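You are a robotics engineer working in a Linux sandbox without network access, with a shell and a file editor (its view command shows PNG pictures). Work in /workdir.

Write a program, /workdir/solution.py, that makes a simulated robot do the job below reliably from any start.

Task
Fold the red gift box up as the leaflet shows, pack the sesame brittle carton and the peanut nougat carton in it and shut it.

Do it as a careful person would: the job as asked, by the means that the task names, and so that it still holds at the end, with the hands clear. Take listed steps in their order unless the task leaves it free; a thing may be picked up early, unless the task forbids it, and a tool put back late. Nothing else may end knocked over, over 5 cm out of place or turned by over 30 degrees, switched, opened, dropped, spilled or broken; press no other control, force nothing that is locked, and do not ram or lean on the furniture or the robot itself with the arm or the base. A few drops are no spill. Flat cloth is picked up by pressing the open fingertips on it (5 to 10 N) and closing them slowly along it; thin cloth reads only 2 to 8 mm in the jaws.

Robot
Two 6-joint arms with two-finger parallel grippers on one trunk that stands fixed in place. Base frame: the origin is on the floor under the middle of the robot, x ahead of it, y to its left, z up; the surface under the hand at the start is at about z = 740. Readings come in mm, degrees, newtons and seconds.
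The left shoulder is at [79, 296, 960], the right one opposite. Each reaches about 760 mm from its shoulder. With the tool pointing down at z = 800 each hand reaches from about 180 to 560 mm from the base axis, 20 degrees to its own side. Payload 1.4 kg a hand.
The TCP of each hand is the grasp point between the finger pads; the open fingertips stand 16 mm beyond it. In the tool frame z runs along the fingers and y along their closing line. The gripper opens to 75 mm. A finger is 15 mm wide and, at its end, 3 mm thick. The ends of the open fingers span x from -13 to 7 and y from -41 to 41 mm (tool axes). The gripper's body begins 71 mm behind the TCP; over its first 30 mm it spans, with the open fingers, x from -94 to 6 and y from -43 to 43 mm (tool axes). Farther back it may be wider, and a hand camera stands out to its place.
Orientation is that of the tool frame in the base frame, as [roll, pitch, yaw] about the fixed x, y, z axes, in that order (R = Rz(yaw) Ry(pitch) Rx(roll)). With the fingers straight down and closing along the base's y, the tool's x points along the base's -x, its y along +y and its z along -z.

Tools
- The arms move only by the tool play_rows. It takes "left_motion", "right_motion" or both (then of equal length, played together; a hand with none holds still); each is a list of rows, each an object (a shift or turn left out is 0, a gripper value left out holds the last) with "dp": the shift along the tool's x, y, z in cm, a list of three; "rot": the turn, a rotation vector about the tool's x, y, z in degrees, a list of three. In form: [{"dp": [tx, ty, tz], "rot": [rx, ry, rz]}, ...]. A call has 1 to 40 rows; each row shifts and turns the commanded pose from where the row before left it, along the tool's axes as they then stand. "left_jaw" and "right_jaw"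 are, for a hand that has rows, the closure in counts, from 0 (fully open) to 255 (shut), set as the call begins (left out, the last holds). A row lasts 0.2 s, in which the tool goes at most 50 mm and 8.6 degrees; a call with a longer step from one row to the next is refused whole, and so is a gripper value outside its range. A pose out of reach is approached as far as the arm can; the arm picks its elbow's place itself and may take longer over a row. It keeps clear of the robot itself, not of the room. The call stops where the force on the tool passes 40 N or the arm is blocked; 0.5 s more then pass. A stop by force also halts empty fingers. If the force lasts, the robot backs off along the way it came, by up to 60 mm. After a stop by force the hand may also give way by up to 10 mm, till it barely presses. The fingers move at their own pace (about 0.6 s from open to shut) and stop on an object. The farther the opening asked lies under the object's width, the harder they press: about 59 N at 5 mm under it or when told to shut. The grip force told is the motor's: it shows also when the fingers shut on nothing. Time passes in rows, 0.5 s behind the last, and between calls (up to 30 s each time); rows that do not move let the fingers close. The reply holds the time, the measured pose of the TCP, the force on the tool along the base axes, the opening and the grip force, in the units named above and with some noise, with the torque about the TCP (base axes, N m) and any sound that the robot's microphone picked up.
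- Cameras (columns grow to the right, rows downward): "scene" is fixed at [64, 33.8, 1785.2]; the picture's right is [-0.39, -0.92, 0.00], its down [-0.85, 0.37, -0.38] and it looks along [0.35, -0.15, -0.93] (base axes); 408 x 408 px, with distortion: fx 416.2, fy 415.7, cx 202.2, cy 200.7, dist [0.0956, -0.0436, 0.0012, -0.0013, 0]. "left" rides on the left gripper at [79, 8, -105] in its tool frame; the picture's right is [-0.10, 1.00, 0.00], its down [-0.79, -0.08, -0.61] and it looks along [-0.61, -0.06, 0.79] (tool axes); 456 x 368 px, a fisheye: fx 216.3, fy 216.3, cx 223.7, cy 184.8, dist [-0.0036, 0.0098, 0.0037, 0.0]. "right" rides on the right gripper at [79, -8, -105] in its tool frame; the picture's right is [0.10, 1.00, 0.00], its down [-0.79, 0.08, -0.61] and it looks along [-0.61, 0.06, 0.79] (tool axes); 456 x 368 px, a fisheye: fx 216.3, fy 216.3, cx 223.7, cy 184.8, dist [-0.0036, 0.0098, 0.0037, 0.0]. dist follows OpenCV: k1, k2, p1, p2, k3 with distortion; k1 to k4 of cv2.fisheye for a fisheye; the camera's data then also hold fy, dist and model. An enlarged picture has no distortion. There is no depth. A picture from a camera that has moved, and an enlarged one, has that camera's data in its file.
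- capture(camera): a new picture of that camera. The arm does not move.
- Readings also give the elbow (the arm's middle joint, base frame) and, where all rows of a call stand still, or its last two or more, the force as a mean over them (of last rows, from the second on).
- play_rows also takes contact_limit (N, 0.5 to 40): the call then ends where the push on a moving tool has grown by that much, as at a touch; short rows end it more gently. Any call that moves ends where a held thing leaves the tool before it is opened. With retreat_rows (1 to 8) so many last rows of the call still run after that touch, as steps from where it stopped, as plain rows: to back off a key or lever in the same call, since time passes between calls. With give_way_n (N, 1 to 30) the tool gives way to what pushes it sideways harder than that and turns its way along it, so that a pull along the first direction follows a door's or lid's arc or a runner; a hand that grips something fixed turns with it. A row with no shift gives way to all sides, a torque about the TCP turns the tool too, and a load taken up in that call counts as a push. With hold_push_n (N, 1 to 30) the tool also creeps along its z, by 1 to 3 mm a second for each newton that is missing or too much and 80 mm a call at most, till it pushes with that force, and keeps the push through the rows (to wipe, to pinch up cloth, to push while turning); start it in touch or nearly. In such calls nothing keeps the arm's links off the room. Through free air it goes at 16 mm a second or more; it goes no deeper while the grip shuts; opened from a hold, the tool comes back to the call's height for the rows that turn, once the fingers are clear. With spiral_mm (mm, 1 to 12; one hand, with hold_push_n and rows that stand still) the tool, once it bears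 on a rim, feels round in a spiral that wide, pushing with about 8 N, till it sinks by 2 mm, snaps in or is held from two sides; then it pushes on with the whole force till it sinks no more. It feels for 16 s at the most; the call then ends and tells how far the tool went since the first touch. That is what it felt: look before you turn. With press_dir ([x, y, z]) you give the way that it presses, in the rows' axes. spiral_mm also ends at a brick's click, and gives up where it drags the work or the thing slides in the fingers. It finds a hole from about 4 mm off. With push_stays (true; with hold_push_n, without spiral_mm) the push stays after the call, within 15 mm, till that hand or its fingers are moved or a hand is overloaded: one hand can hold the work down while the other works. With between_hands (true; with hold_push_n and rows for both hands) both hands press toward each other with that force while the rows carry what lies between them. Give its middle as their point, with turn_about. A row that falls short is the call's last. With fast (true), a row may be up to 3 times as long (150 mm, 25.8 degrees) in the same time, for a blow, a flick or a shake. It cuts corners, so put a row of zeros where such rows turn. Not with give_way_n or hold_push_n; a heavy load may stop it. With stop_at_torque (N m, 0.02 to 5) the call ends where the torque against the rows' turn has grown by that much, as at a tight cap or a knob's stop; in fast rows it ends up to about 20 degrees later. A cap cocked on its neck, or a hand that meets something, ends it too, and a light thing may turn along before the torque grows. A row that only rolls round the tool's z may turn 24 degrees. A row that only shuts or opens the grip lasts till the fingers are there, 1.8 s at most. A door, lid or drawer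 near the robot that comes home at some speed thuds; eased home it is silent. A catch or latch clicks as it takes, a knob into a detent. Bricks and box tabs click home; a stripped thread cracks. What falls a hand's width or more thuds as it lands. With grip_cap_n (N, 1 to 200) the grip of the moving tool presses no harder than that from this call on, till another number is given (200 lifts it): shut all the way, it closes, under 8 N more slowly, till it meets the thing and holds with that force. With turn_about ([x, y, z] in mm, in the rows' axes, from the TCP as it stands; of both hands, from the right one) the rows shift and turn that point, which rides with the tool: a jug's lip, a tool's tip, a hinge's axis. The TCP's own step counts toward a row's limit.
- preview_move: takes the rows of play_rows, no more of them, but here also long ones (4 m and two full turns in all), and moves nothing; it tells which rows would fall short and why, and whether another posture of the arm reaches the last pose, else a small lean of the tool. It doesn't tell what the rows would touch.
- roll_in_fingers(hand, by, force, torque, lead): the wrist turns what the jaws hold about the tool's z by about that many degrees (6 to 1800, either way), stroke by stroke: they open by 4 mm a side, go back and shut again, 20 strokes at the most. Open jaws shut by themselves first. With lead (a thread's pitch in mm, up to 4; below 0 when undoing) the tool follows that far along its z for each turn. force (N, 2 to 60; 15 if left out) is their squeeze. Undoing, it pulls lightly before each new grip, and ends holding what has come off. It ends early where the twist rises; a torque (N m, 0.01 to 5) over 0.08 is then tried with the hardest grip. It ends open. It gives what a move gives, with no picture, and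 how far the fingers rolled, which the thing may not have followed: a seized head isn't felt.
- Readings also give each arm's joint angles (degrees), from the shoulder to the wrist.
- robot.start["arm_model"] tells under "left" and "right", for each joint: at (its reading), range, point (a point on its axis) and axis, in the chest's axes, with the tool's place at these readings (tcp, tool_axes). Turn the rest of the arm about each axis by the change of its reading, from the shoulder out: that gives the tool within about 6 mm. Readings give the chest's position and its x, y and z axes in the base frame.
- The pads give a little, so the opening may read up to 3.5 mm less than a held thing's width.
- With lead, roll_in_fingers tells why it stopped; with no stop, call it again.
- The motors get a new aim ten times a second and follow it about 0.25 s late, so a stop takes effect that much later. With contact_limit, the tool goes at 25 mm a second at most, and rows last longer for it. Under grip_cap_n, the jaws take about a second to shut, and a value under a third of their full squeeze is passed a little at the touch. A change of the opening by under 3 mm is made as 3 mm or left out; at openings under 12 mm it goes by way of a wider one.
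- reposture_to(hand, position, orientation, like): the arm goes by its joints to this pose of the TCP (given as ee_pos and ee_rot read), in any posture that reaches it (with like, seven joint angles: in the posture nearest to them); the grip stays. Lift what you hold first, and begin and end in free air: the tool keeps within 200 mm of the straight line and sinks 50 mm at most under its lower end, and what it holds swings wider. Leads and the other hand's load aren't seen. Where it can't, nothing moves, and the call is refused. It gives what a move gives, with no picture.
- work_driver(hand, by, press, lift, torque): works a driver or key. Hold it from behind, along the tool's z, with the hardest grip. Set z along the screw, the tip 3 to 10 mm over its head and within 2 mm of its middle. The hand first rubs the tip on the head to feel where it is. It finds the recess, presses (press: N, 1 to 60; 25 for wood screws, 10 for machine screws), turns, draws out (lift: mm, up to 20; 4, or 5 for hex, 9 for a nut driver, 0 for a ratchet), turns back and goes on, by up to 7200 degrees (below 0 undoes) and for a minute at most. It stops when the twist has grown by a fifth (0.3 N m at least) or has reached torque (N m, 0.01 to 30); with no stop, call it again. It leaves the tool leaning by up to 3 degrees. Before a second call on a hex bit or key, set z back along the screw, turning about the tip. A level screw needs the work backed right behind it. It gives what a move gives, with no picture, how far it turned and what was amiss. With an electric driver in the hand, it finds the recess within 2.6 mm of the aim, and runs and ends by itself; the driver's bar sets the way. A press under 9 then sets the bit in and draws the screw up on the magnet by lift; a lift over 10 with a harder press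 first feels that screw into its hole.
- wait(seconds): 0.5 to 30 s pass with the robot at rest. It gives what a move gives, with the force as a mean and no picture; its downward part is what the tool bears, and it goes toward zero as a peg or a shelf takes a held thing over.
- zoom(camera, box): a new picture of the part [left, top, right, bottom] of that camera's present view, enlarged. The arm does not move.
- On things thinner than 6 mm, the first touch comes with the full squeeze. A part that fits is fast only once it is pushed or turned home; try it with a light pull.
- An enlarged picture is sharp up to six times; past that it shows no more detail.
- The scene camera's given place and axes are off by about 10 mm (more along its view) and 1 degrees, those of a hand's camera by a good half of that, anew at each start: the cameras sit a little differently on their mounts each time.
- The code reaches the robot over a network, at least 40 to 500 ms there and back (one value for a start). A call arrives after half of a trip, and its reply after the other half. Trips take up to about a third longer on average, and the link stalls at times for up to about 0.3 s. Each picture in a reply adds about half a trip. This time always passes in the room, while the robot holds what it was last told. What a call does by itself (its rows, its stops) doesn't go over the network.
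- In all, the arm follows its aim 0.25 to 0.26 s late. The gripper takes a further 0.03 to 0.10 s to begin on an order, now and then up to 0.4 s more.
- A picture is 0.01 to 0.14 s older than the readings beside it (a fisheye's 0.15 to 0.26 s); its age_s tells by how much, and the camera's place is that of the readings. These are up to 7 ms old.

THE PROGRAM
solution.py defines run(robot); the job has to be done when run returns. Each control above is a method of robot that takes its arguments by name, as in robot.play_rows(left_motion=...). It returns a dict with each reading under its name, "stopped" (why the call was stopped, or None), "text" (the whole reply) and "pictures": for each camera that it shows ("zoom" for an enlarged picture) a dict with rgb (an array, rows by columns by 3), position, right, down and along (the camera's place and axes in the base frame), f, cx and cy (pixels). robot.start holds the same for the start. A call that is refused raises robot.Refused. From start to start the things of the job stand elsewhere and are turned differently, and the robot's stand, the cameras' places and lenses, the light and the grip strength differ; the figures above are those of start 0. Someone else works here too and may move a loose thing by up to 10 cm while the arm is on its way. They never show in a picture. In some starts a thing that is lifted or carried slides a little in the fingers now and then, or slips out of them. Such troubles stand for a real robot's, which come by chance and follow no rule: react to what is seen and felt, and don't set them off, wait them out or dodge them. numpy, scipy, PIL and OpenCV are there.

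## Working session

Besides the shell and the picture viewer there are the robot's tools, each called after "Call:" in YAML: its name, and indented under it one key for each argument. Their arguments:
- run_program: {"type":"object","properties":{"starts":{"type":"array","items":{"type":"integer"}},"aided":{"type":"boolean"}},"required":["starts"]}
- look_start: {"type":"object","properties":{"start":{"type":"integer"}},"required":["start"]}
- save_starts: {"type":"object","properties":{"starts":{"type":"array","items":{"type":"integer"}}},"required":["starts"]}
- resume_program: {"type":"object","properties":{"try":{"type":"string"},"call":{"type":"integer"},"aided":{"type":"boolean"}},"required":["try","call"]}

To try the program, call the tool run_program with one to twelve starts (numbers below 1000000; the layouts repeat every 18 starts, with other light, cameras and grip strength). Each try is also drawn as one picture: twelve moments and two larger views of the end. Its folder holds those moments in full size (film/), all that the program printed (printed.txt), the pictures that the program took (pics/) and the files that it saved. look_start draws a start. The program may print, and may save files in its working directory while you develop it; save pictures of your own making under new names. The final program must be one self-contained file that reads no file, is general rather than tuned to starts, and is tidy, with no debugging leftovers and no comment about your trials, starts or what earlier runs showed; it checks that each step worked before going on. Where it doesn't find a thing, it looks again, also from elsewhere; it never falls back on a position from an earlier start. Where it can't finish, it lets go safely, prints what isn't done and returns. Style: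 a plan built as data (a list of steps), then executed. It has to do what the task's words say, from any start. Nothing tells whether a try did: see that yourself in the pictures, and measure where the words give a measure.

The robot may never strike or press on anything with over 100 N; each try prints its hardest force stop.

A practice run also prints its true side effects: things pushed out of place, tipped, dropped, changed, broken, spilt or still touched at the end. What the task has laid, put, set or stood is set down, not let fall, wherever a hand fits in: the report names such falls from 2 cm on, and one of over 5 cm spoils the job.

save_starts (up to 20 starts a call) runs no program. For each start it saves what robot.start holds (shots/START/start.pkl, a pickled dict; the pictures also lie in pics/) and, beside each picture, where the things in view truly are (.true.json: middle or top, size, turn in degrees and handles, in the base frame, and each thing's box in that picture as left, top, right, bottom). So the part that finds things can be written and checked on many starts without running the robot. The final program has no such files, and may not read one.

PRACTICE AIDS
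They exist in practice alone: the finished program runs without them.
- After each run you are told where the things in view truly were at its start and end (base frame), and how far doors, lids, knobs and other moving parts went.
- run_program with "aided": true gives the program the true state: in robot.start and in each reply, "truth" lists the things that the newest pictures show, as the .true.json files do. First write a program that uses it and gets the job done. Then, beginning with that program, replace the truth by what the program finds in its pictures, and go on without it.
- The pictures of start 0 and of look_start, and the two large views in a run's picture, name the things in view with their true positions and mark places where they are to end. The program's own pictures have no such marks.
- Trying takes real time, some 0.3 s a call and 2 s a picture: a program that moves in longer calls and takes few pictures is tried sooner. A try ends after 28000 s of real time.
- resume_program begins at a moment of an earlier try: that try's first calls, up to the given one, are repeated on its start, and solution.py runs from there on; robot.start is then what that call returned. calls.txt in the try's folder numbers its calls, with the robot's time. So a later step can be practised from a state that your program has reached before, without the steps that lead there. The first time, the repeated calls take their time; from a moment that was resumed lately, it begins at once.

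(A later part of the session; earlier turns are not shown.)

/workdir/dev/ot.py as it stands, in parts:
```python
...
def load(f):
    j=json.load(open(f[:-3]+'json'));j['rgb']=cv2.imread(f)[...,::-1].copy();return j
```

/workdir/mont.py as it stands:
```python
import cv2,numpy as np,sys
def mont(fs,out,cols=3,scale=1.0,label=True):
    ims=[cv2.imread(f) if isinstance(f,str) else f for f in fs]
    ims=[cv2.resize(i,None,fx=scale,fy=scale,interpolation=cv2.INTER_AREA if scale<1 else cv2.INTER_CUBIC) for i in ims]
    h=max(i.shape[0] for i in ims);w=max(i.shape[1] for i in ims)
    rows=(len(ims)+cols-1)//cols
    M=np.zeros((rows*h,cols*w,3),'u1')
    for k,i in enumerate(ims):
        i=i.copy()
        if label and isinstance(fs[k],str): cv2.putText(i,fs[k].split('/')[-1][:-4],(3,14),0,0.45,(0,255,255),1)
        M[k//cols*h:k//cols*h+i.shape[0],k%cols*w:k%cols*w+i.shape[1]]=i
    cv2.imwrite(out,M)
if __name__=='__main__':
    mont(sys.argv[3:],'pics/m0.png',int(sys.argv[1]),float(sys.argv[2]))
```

View /workdir/pics/m0.png

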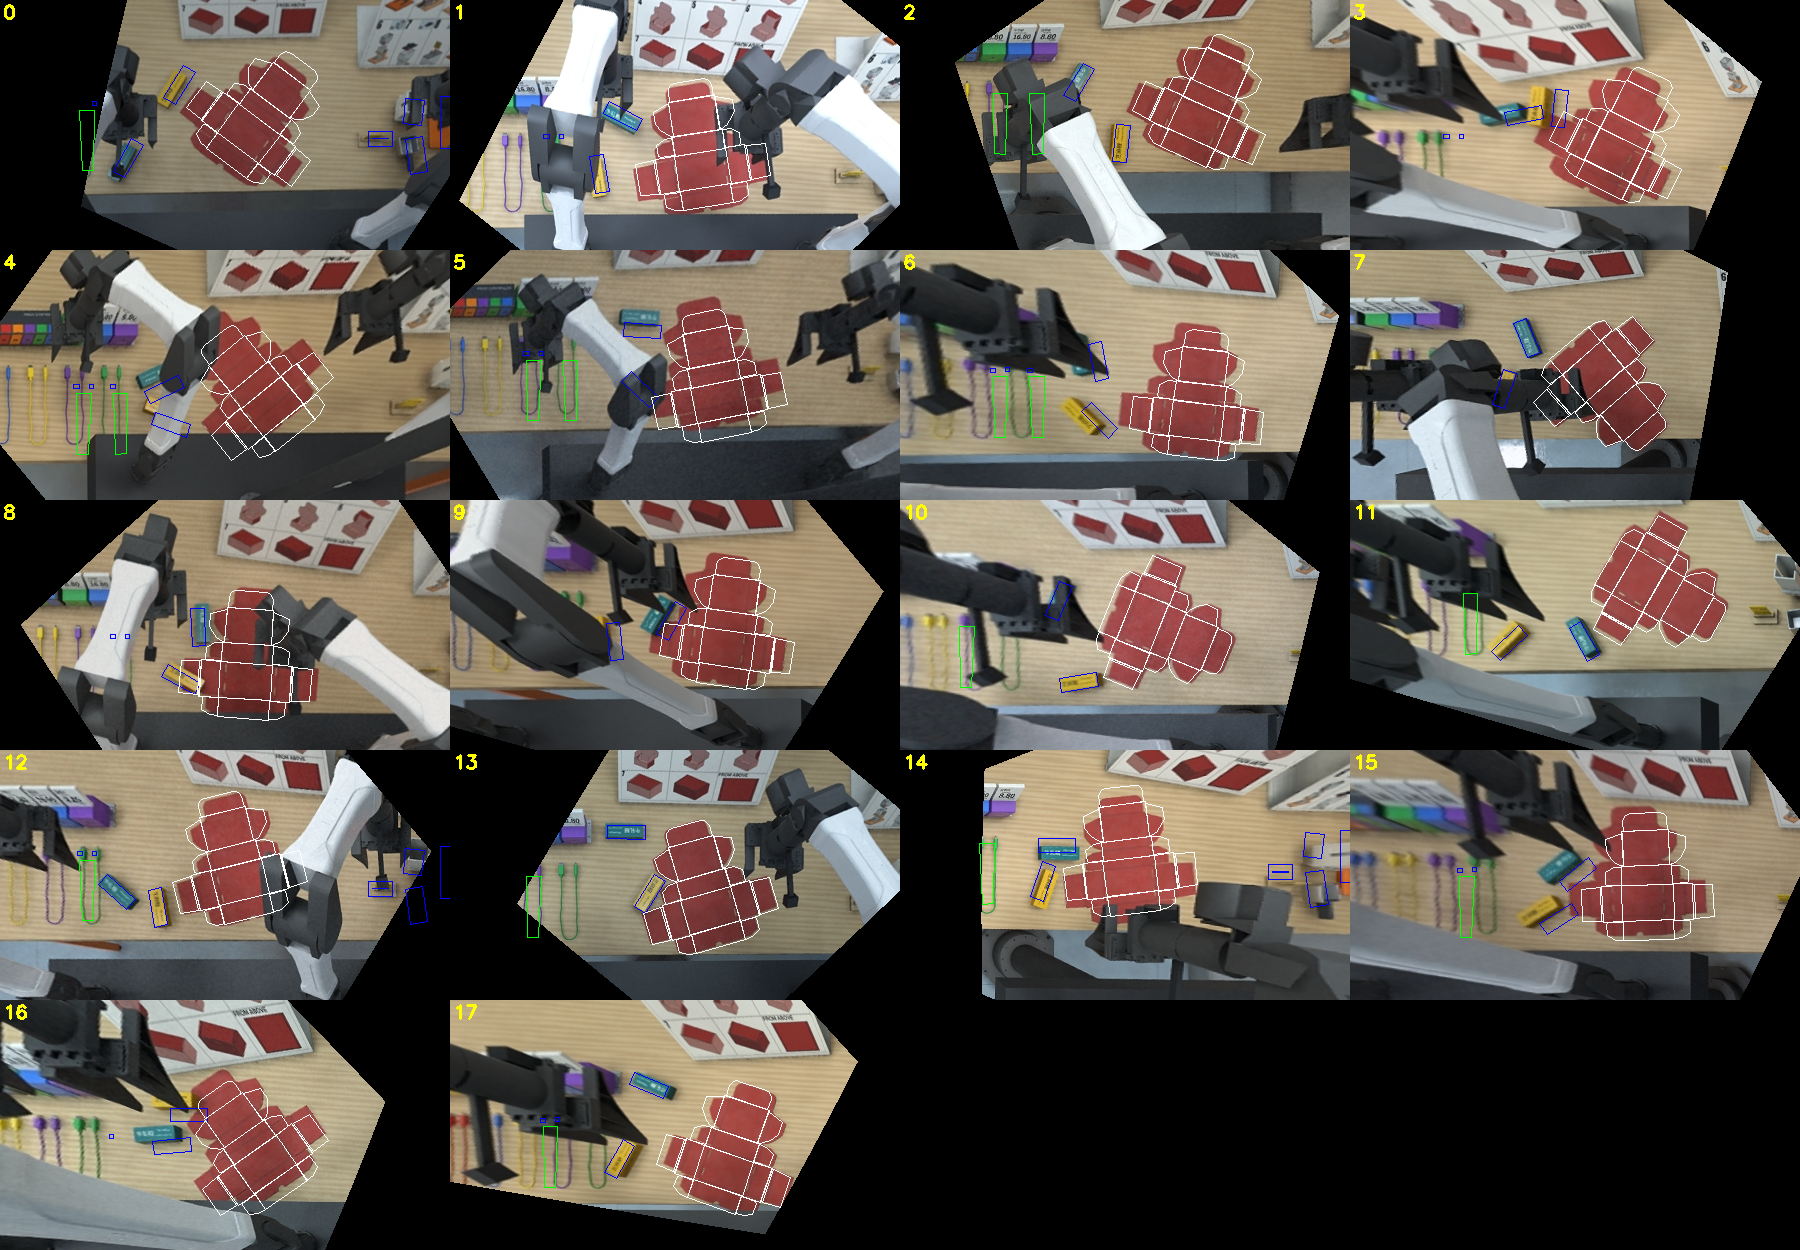

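Call:
save_starts:
  starts: [18,19,20,21,22,23,24,25,26,27,28,29,30,31,32,33,34,35]

```text
shots/18: start.pkl, pics/000_scene.true.json, pics/000_right.true.json, pics/000_left.true.json
shots/19: start.pkl, pics/000_scene.true.json, pics/000_right.true.json, pics/000_left.true.json
shots/20: start.pkl, pics/000_scene.true.json, pics/000_right.true.json, pics/000_left.true.json
shots/21: start.pkl, pics/000_scene.true.json, pics/000_right.true.json, pics/000_left.true.json
shots/22: start.pkl, pics/000_scene.true.json, pics/000_right.true.json, pics/000_left.true.json
shots/23: start.pkl, pics/000_scene.true.json, pics/000_right.true.json, pics/000_left.true.json
shots/24: start.pkl, pics/000_scene.true.json, pics/000_right.true.json, pics/000_left.true.json
shots/25: start.pkl, pics/000_scene.true.json, pics/000_right.true.json, pics/000_left.true.json
shots/26: start.pkl, pics/000_scene.true.json, pics/000_right.true.json, pics/000_left.true.json
shots/27: start.pkl, pics/000_scene.true.json, pics/000_right.true.json, pics/000_left.true.json
shots/28: start.pkl, pics/000_scene.true.json, pics/000_right.true.json, pics/000_left.true.json
shots/29: start.pkl, pics/000_scene.true.json, pics/000_right.true.json, pics/000_left.true.json
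shots/30: start.pkl, pics/000_scene.true.json, pics/000_right.true.json, pics/000_left.true.json
shots/31: start.pkl, pics/000_scene.true.json, pics/000_right.true.json, pics/000_left.true.json
shots/32: start.pkl, pics/000_scene.true.json, pics/000_right.true.json, pics/000_left.true.json
shots/33: start.pkl, pics/000_scene.true.json, pics/000_right.true.json, pics/000_left.true.json
shots/34: start.pkl, pics/000_scene.true.json, pics/000_right.true.json, pics/000_left.true.json
shots/35: start.pkl, pics/000_scene.true.json, pics/000_right.true.json, pics/000_left.true.json
```

```bash
cd /workdir; python3 mont.py 6 0.66 $(for k in 0 1 2 3 4 5 6 7 8 9 10 11 12 13 14 15 16 17; do echo shots/$k/pics/000_left.png; done); python3 - <<'E'
import json,glob
S={}
for f in glob.glob('/workdir/shots/*/pics/*.true.json'):
    t=json.load(open(f))
    for x in (t if isinstance(t,list) else t.get('things',t)):
        if not x['name'].startswith('red gift box '): S.setdefault(x['name'],set()).add(str(x.get('size'))+str(x.get('foot_top_z')))
for k,v in S.items(): print(k,list(v)[:2],len(v))
E
```

```text
red gift box ['[156.0, 107.0, 2.0][740.0, 742.0]'] 1
sesame brittle carton ['[112.0, 40.0, 18.0][740.0, 760.0]', '[112.0, 40.0, 18.0][740.0, 761.0]'] 4
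peanut nougat carton ['[112.0, 40.0, 18.0][740.0, 761.0]', '[112.0, 40.0, 18.0][740.0, 758.0]'] 2
green round plug ['[12.0, 12.0, 46.0][740.0, 752.0]'] 1
green flat plug ['[16.0, 11.0, 45.0][740.0, 751.0]'] 1
purple lead ['NoneNone'] 1
green lead ['NoneNone'] 1
purple flat plug ['[16.0, 11.0, 45.0][740.0, 751.0]'] 1
purple round plug ['[12.0, 12.0, 46.0][740.0, 752.0]'] 1
price ticket ['[48.0, 2.0, 40.0][748.0, 788.0]'] 1
ticket rest ['[72.0, 44.0, 18.0][740.0, 758.0]'] 1
catch cup ['[54.0, 105.0, 34.0][740.0, 774.0]'] 1
wheel housing ['[56.0, 74.0, 87.0][740.0, 827.0]'] 1
dispenser stand ['[120.0, 155.0, 100.0][740.0, 840.0]'] 1
```

View /workdir/pics/m0.png

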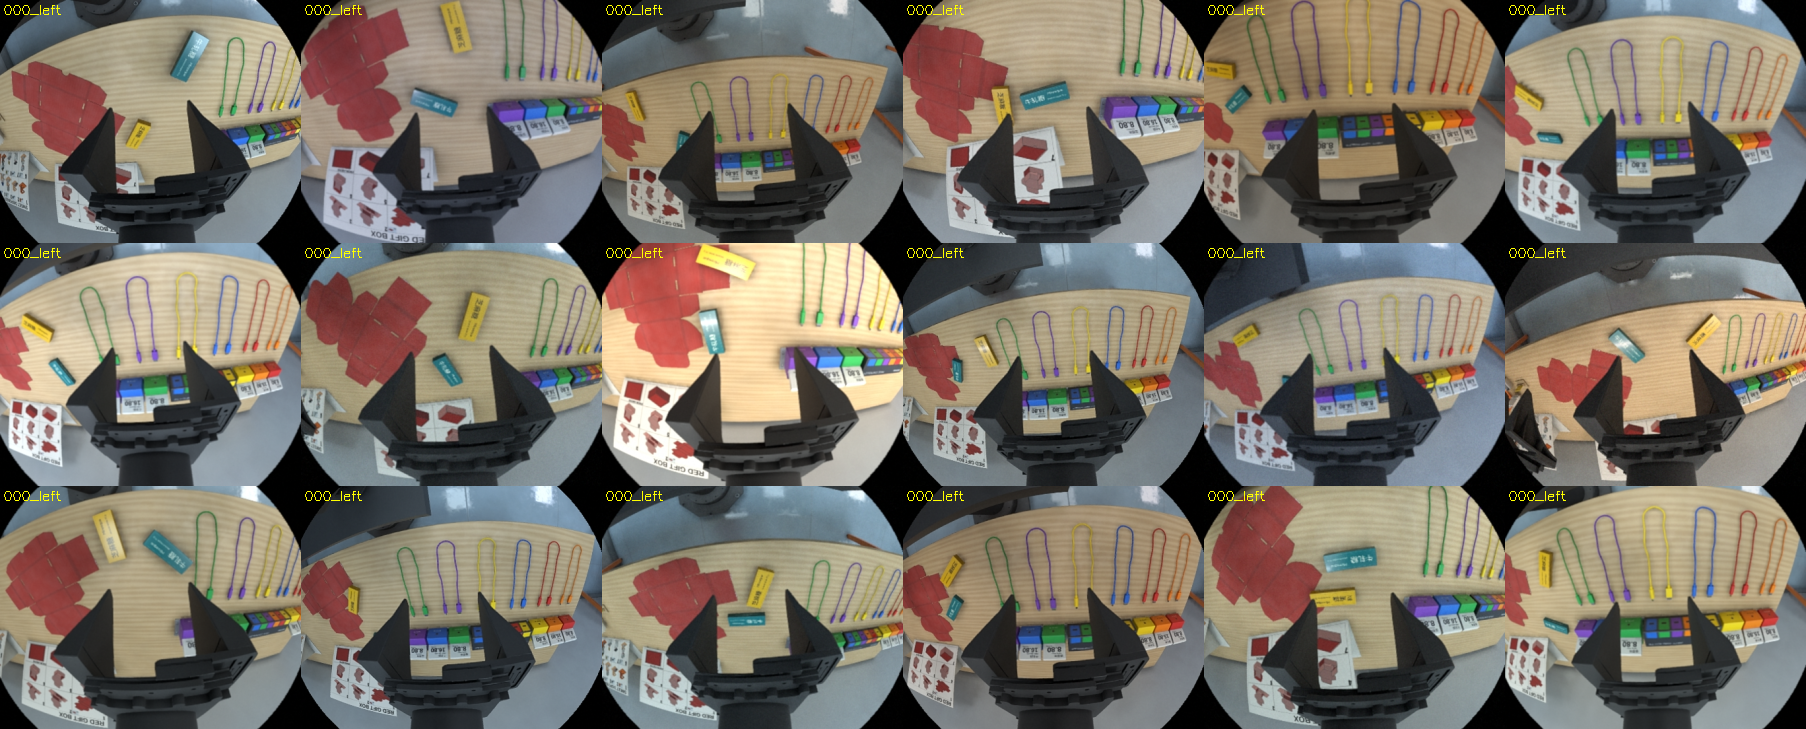

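```bash
cd /workdir; ls; ls src dev; wc src/*; cat src/a_head.py src/b_blank.py src/c_view.py
```

```text
build.py
dev
mont.py
pics
rect.py
runs
shots
show_truth.py
solution.py
src
start0
sub.py
dev:
armfit.py
armfit2.py
armfit3.py
armfit4.py
chk.py
clear.py
dev.py
e1.py
e2.py
e3.py
e4.py
e5.py
e6.py
e7.py
e8.py
e9.py
f1.py
f2.py
f3.py
f4.py
f5.py
f6.py
g1.py
g2.py
g3.py
g4.py
g5.py
g6.py
g7.py
g8.py
h1.py
h2.py
h3.py
h4.py
h5.py
i1.py
i2.py
i3.py
i4.py
i5.py
i6.py
j1.py
j2.py
j3.py
j4.py
kin.py
lib0.py
lib1.py
ot.py
pl.py
plan.py
runs.sh
vis.py
vt.py

src:
a_head.py
b_blank.py
c_view.py
d_arm.py
e_belief.py
f_rig.py
   58   196  1413 src/a_head.py
  109   669  4818 src/b_blank.py
  118   802  6254 src/c_view.py
   83   614  4389 src/d_arm.py
  138   782  6714 src/e_belief.py
  173  1021  8943 src/f_rig.py
  679  4084 32531 total
"""Folds the red gift box from its flat blank, packs the two cartons and shuts the lid.

Lengths are in mm and angles in degrees. The box frame has its origin in the middle of the box's floor,
on the table, with y toward the lid and z up.
"""
import cv2
import numpy as np
from scipy.spatial.transform import Rotation

HANDS = ('left', 'right')
TABLE = 740.0
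UP = np.array([0.0, 0.0, 1.0])


class GiveUp(Exception):
    """A step did not work, even when tried again."""


def vec(*parts):
    return np.hstack(parts).astype(float)


def unit(v):
    return v / (np.linalg.norm(v, axis=-1, keepdims=True) + 1e-12)


def turn(axis, degrees):
    x, y, z = axis
    k = np.array([[0, -z, y], [z, 0, -x], [-y, x, 0]])
    a = np.radians(degrees)
    return np.eye(3) + np.sin(a) * k + (1 - np.cos(a)) * k @ k


def matrix(rotvec):
    return turn(unit(np.asarray(rotvec, float)), np.linalg.norm(rotvec))


def rotvec(rot):
    return np.degrees(Rotation.from_matrix(rot).as_rotvec())


def wrap(angle, period=360):
    return (angle + period / 2) % period - period / 2


def cos(degrees):
    return np.cos(np.radians(degrees))


def sin(degrees):
    return np.sin(np.radians(degrees))


def tool(heading, lean_x=0.0, lean_y=0.0):
    """Fingers down with the camera toward heading, then the wrist leaned toward x and y."""
    return matrix([-lean_y, lean_x, 0]) @ turn(UP, heading) @ np.diag([1.0, -1.0, -1.0])


# ---------------------------------------------------------------- the blank

CARD = 1.6


def blank_panels():
    """name: (parent, point on its crease, axis of its crease, outline), on the flat blank."""
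    def rect(x0, x1, y0, y1):
        return [(x0, y0), (x1, y0), (x1, y1), (x0, y1)]

    def mirrored(points, sx, sy=1):
        return [(sx * x, sy * y) for x, y in points]

    ear = [(76, 55.9), (121, 55.9), (124.9, 59.8), (124.9, 94), (100.4, 108.3), (76, 110)]
    wing = [(70, 113.2), (77, 114.2), (86, 118), (94.4, 124.2), (103, 133.2), (119.7, 157.5), (119.7, 194), (70, 211.8)]
    tuck = [(66, 216.4), (66, 247.5), (64.2, 255.6), (59.3, 262.8), (52.3, 267.6), (44, 269.3)]
    inner = [(141, -51.2), (197, -48.2), (197, 48.2), (141, 51.2)]
    panels = {'floor': (None, None, None, rect(-78, 78, -53.5, 53.5)),
              'front': ('floor', (0, -53.5), (-1, 0), rect(-76, 76, -111.8, -53.5)),
              'back': ('floor', (0, 53.5), (1, 0), rect(-76, 76, 53.5, 111.6)),
              'lid': ('back', (0, 111.6), (1, 0), rect(-70.3, 70.3, 111.6, 216.4)),
              'tuck': ('lid', (0, 216.4), (1, 0), tuck + mirrored(tuck[::-1], -1))}
    for side, s in (('left', -1), ('right', 1)):
        axis = (0, -s)
        panels[side + ' outer'] = ('floor', (s * 78, 0), axis, mirrored(rect(78, 136.2, -54.3, 54.3), s))
        panels[side + ' top'] = (side + ' outer', (s * 136.2, 0), axis, mirrored(rect(136.2, 141, -51.3, 51.3), s))
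        panels[side + ' inner'] = (side + ' top', (s * 141, 0), axis, mirrored(inner, s))
        panels[side + ' front ear'] = ('front', (s * 76, 0), axis, mirrored(ear, s, -1))
        panels[side + ' back ear'] = ('back', (s * 76, 0), axis, mirrored(ear, s))
        panels[side + ' wing'] = ('lid', (s * 70, 0), axis, mirrored(wing, s))
    return panels


def anticlockwise(points):
    p = np.array(points, float)
    q = np.roll(p, -1, 0)
    return p if (p[:, 0] * q[:, 1] - p[:, 1] * q[:, 0]).sum() > 0 else p[::-1]


PANELS = blank_panels()
NAMES = list(PANELS)
FOLDS = NAMES[1:]
OUTLINES = [anticlockwise(PANELS[name][3]) for name in NAMES]


def carried_by():
    """1 where the panel (row) moves with the fold (column)."""
    table = np.zeros((len(NAMES), len(FOLDS)))
    for row, name in enumerate(NAMES):
        while name != 'floor':
            table[row, FOLDS.index(name)] = 1
            name = PANELS[name][0]
    return table


def edge_samples(gap=4.0):
    """Rows of panel number, place and direction along all straight edges of the blank."""
    rows = []
    for i, outline in enumerate(OUTLINES):
        for a, b in zip(outline, np.roll(outline, -1, 0)):
            length, d = np.linalg.norm(b - a), unit(b - a)
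            count = max(1, int((length - 3) / gap))
            for u in (np.arange(count) + 0.5) / count:
                p = a + d * (1.5 + u * (length - 3))
                notch = NAMES[i] == 'front' and p[1] < -111 and abs(p[0]) < 13
                tab = abs(p[0]) > 196 and 16 < abs(p[1]) < 41
                if not notch and not tab:
                    rows.append((i, *p, *d))
    return np.array(rows)


CARRIED = carried_by()
EDGES = edge_samples()


class Shape:
    """The blank in the box frame with its creases at the given angles."""

    def __init__(self, angles):
        self.rot, self.shift, self.pivot, self.axis = [np.eye(3)], [np.zeros(3)], [], []
        for name, angle in zip(FOLDS, angles):
            parent, at, axis, _ = PANELS[name]
            rot, shift = self.rot[NAMES.index(parent)], self.shift[NAMES.index(parent)]
            at, axis = vec(at, CARD / 2), vec(axis, 0)
            fold = turn(axis, angle)
            self.rot.append(rot @ fold)
            self.shift.append(shift + rot @ (at - fold @ at))
            self.pivot.append(shift + rot @ at)
            self.axis.append(rot @ axis)
        self.rot, self.shift, self.pivot, self.axis = map(np.array, (self.rot, self.shift, self.pivot, self.axis))

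    def place(self, name, point):
        """Where a point of the flat blank has got to with its panel."""
        i = NAMES.index(name)
        return self.rot[i] @ vec(point) + self.shift[i]

    def first_hit(self, origin, rays):
        """How far along each ray the nearest panel is (inf for none)."""
        best = np.full(len(rays), np.inf)
        for outline, rot, shift in zip(OUTLINES, self.rot, self.shift):
            o, d = (origin - shift) @ rot, rays @ rot
            far = (CARD / 2 - o[2]) / np.where(np.abs(d[:, 2]) < 1e-9, 1e-9, d[:, 2])
            side = np.roll(outline, -1, 0) - outline
            out = np.c_[side[:, 1], -side[:, 0]]
            within = ((o[:2] + far[:, None] * d[:, :2]) @ out.T - (outline * out).sum(1)).max(1) <= 0
            best = np.where(within & (far > 0) & (far < best), far, best)
        return best


# ---------------------------------------------------------------- pictures

class View:
    """A picture with its lens and the camera's place and axes (right, down, along)."""

    def __init__(self, picture):
        self.rgb = picture['rgb']
        self.place = np.array(picture['position'], float)
        self.rot = matrix(rotvec(np.array([picture['right'], picture['down'], picture['along']], float).T))
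        self.focal = np.array([picture['f'], picture.get('fy', picture['f'])])
        self.centre = np.array([picture['cx'], picture['cy']])
        self.fisheye = picture.get('model') == 'fisheye'
        self.dist = picture.get('dist')
        r, g, b = cv2.GaussianBlur(self.rgb.astype('f4'), (0, 0), 0.6).transpose(2, 0, 1)
        self.red = (r - np.maximum(g, b)) / (r + g + 12) - np.maximum(0, (g - b) / (r + 12) - 0.12)
        self.red_step = r - 1.17 * g
        self.shade = np.log(r + 10)
        dark = (np.maximum(r, np.maximum(g, b)) < 0.5 * np.percentile(r, 85)) & (self.red < 0.14)
        self.dark = cv2.dilate(cv2.morphologyEx(dark.astype('u1'), cv2.MORPH_OPEN, np.ones((3, 3))), np.ones((5, 5)))

    def lens(self, x):
        """Pixels of points given in the camera's own axes."""
        k = self.dist
        if self.fisheye:
            r = np.hypot(x[..., 0], x[..., 1]) + 1e-9
            t = np.arctan2(r, x[..., 2])
            u = x[..., :2] * (t * np.polyval([k[3], k[2], k[1], k[0], 1], np.minimum(t, 1.4) ** 2) / r)[..., None]
        else:
            u = x[..., :2] / np.maximum(x[..., 2:], 1e-3)
            if k is not None:
                a, b = np.moveaxis(np.clip(u, -1.1, 1.1), -1, 0)
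                rr = a * a + b * b
                gain = np.polyval([k[4], k[1], k[0], 1], rr)
                u = np.stack([a * gain + 2 * k[2] * a * b + k[3] * (rr + 2 * a * a),
                              b * gain + 2 * k[3] * a * b + k[2] * (rr + 2 * b * b)], -1)
        return u * self.focal + self.centre

    def project(self, points):
        return self.lens((points - self.place) @ self.rot)

    def rays(self, pixels):
        want = (np.asarray(pixels, float) - self.centre) / self.focal
        u = want.copy()
        for _ in range(5):
            if self.fisheye:
                t = np.linalg.norm(u, axis=-1, keepdims=True) + 1e-9
                x = np.concatenate([u / t * np.sin(t), np.cos(t)], -1)
            else:
                x = np.concatenate([u, np.ones_like(u[..., :1])], -1)
            u = u + want - (self.lens(x) - self.centre) / self.focal
        return unit(x) @ self.rot.T

    def shows(self, pixels):
        height, width = self.rgb.shape[:2]
        within = (pixels > 3).all(-1) & (pixels < [width - 4, height - 4]).all(-1)
        return within & (np.linalg.norm(pixels - self.centre, axis=-1) < 228) if self.fisheye else within


def sample(image, pixels):
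    flat = pixels.reshape(-1, pixels.shape[-2], 2).astype('f4')
    values = cv2.remap(image, flat[..., 0], flat[..., 1], cv2.INTER_LINEAR, borderMode=cv2.BORDER_REPLICATE)
    return values.reshape(pixels.shape[:-1] + image.shape[2:])


def outline_points(view, shape):
    """Points of the blank's edges that show against the background: place, panel, pixel and outward normal."""
    panel = EDGES[:, 0].astype(int)
    rot, shift = shape.rot[panel], shape.shift[panel]
    from_inside = np.einsum('ni,ni->n', view.place - shift, rot[:, :, 2]) > CARD / 2
    points = np.einsum('nij,nj->ni', rot, np.c_[EDGES[:, 1:3], from_inside * CARD]) + shift
    pixels = view.project(points)
    along = view.project(points + np.einsum('nij,nj->ni', rot[:, :, :2], EDGES[:, 3:5])) - pixels
    normals = unit(np.c_[-along[:, 1], along[:, 0]]) * np.where(from_inside, 1, -1)[:, None]
    keep = np.flatnonzero(view.shows(pixels) & ((points - view.place) @ view.rot[:, 2] > 5))
    for off in (1.5, 4, -2.5):
        if len(keep):
            hit = np.isfinite(shape.first_hit(view.place, view.rays(pixels[keep] + off * normals[keep])))
            keep = keep[hit == (off < 0)]
    if len(keep):
        keep = keep[sample(view.dark, pixels[keep]) == 0]
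    weight = np.minimum(1, np.linalg.norm(along[keep], axis=1) * 4 / 3)
    return points[keep], panel[keep], pixels[keep], normals[keep], weight


def find_edges(view, pixels, normals, reach):
    """How far along each normal, within its reach, the picture goes from red to not red (nan where it does not)."""
    span = np.ceil(reach.max()) + 3
    steps = np.arange(-span, span + 0.1, 0.5)
    at = pixels[:, None] + steps[None, :, None] * normals[:, None]
    red, level = np.clip(sample(view.red, at), 0.1, 0.3), sample(view.red_step, at)
    offs, at = steps[6:-6], at[:, 6:-6]
    fall = (level[:, 5:-7] - level[:, 7:-5]) / np.maximum(level[:, 1:-11], 8)
    good = red[:, :-12] + red[:, 2:-10] - red[:, 10:-2] - red[:, 12:] > 0.22
    good &= view.shows(at) & (sample(view.dark, at) == 0) & (np.abs(offs) <= reach[:, None])
    best = np.argmax(np.where(good, np.minimum(fall, 0.5) - 0.4 * np.abs(offs) / (reach[:, None] + 4), -9), 1)
    rows = np.arange(len(best))
    near = np.clip(best[:, None] + np.arange(-3, 4), 0, len(offs) - 1)
    weight = np.clip(fall[rows[:, None], near], 0, None) ** 2 + 1e-9
    return np.where(good[rows, best], (weight * offs[near]).sum(1) / weight.sum(1), np.nan)


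def finger_end(view, outward):
    """The pixel of the dark finger's very end in an enlarged picture; outward is the way that it points."""
    level = cv2.GaussianBlur(view.rgb[..., 0].astype('f4'), (0, 0), 1.0)
    dark = level < 0.6 * np.percentile(level, 3) + 0.4 * np.percentile(level, 45)
    count, labels, stats, _ = cv2.connectedComponentsWithStats(dark.astype('u1'))
    rooted = [i for i in range(1, count) if (labels[-1] == i).any() and not (labels[0] == i).any()]
    if not rooted:
        return None
    pixels = np.argwhere(labels == max(rooted, key=lambda i: stats[i, cv2.CC_STAT_AREA]))[:, ::-1]
    ahead = pixels @ outward
    end = pixels[ahead > ahead.max() - view.focal[0] / 120]
    end = end.mean(0) + (ahead.max() - (end @ outward).mean()) * outward
    radius = view.focal[0] / 12
    filled = (np.linalg.norm(pixels - end, axis=1) < radius).sum() / (np.pi * radius ** 2)
    return end if 0.12 < filled < 0.24 else None
```

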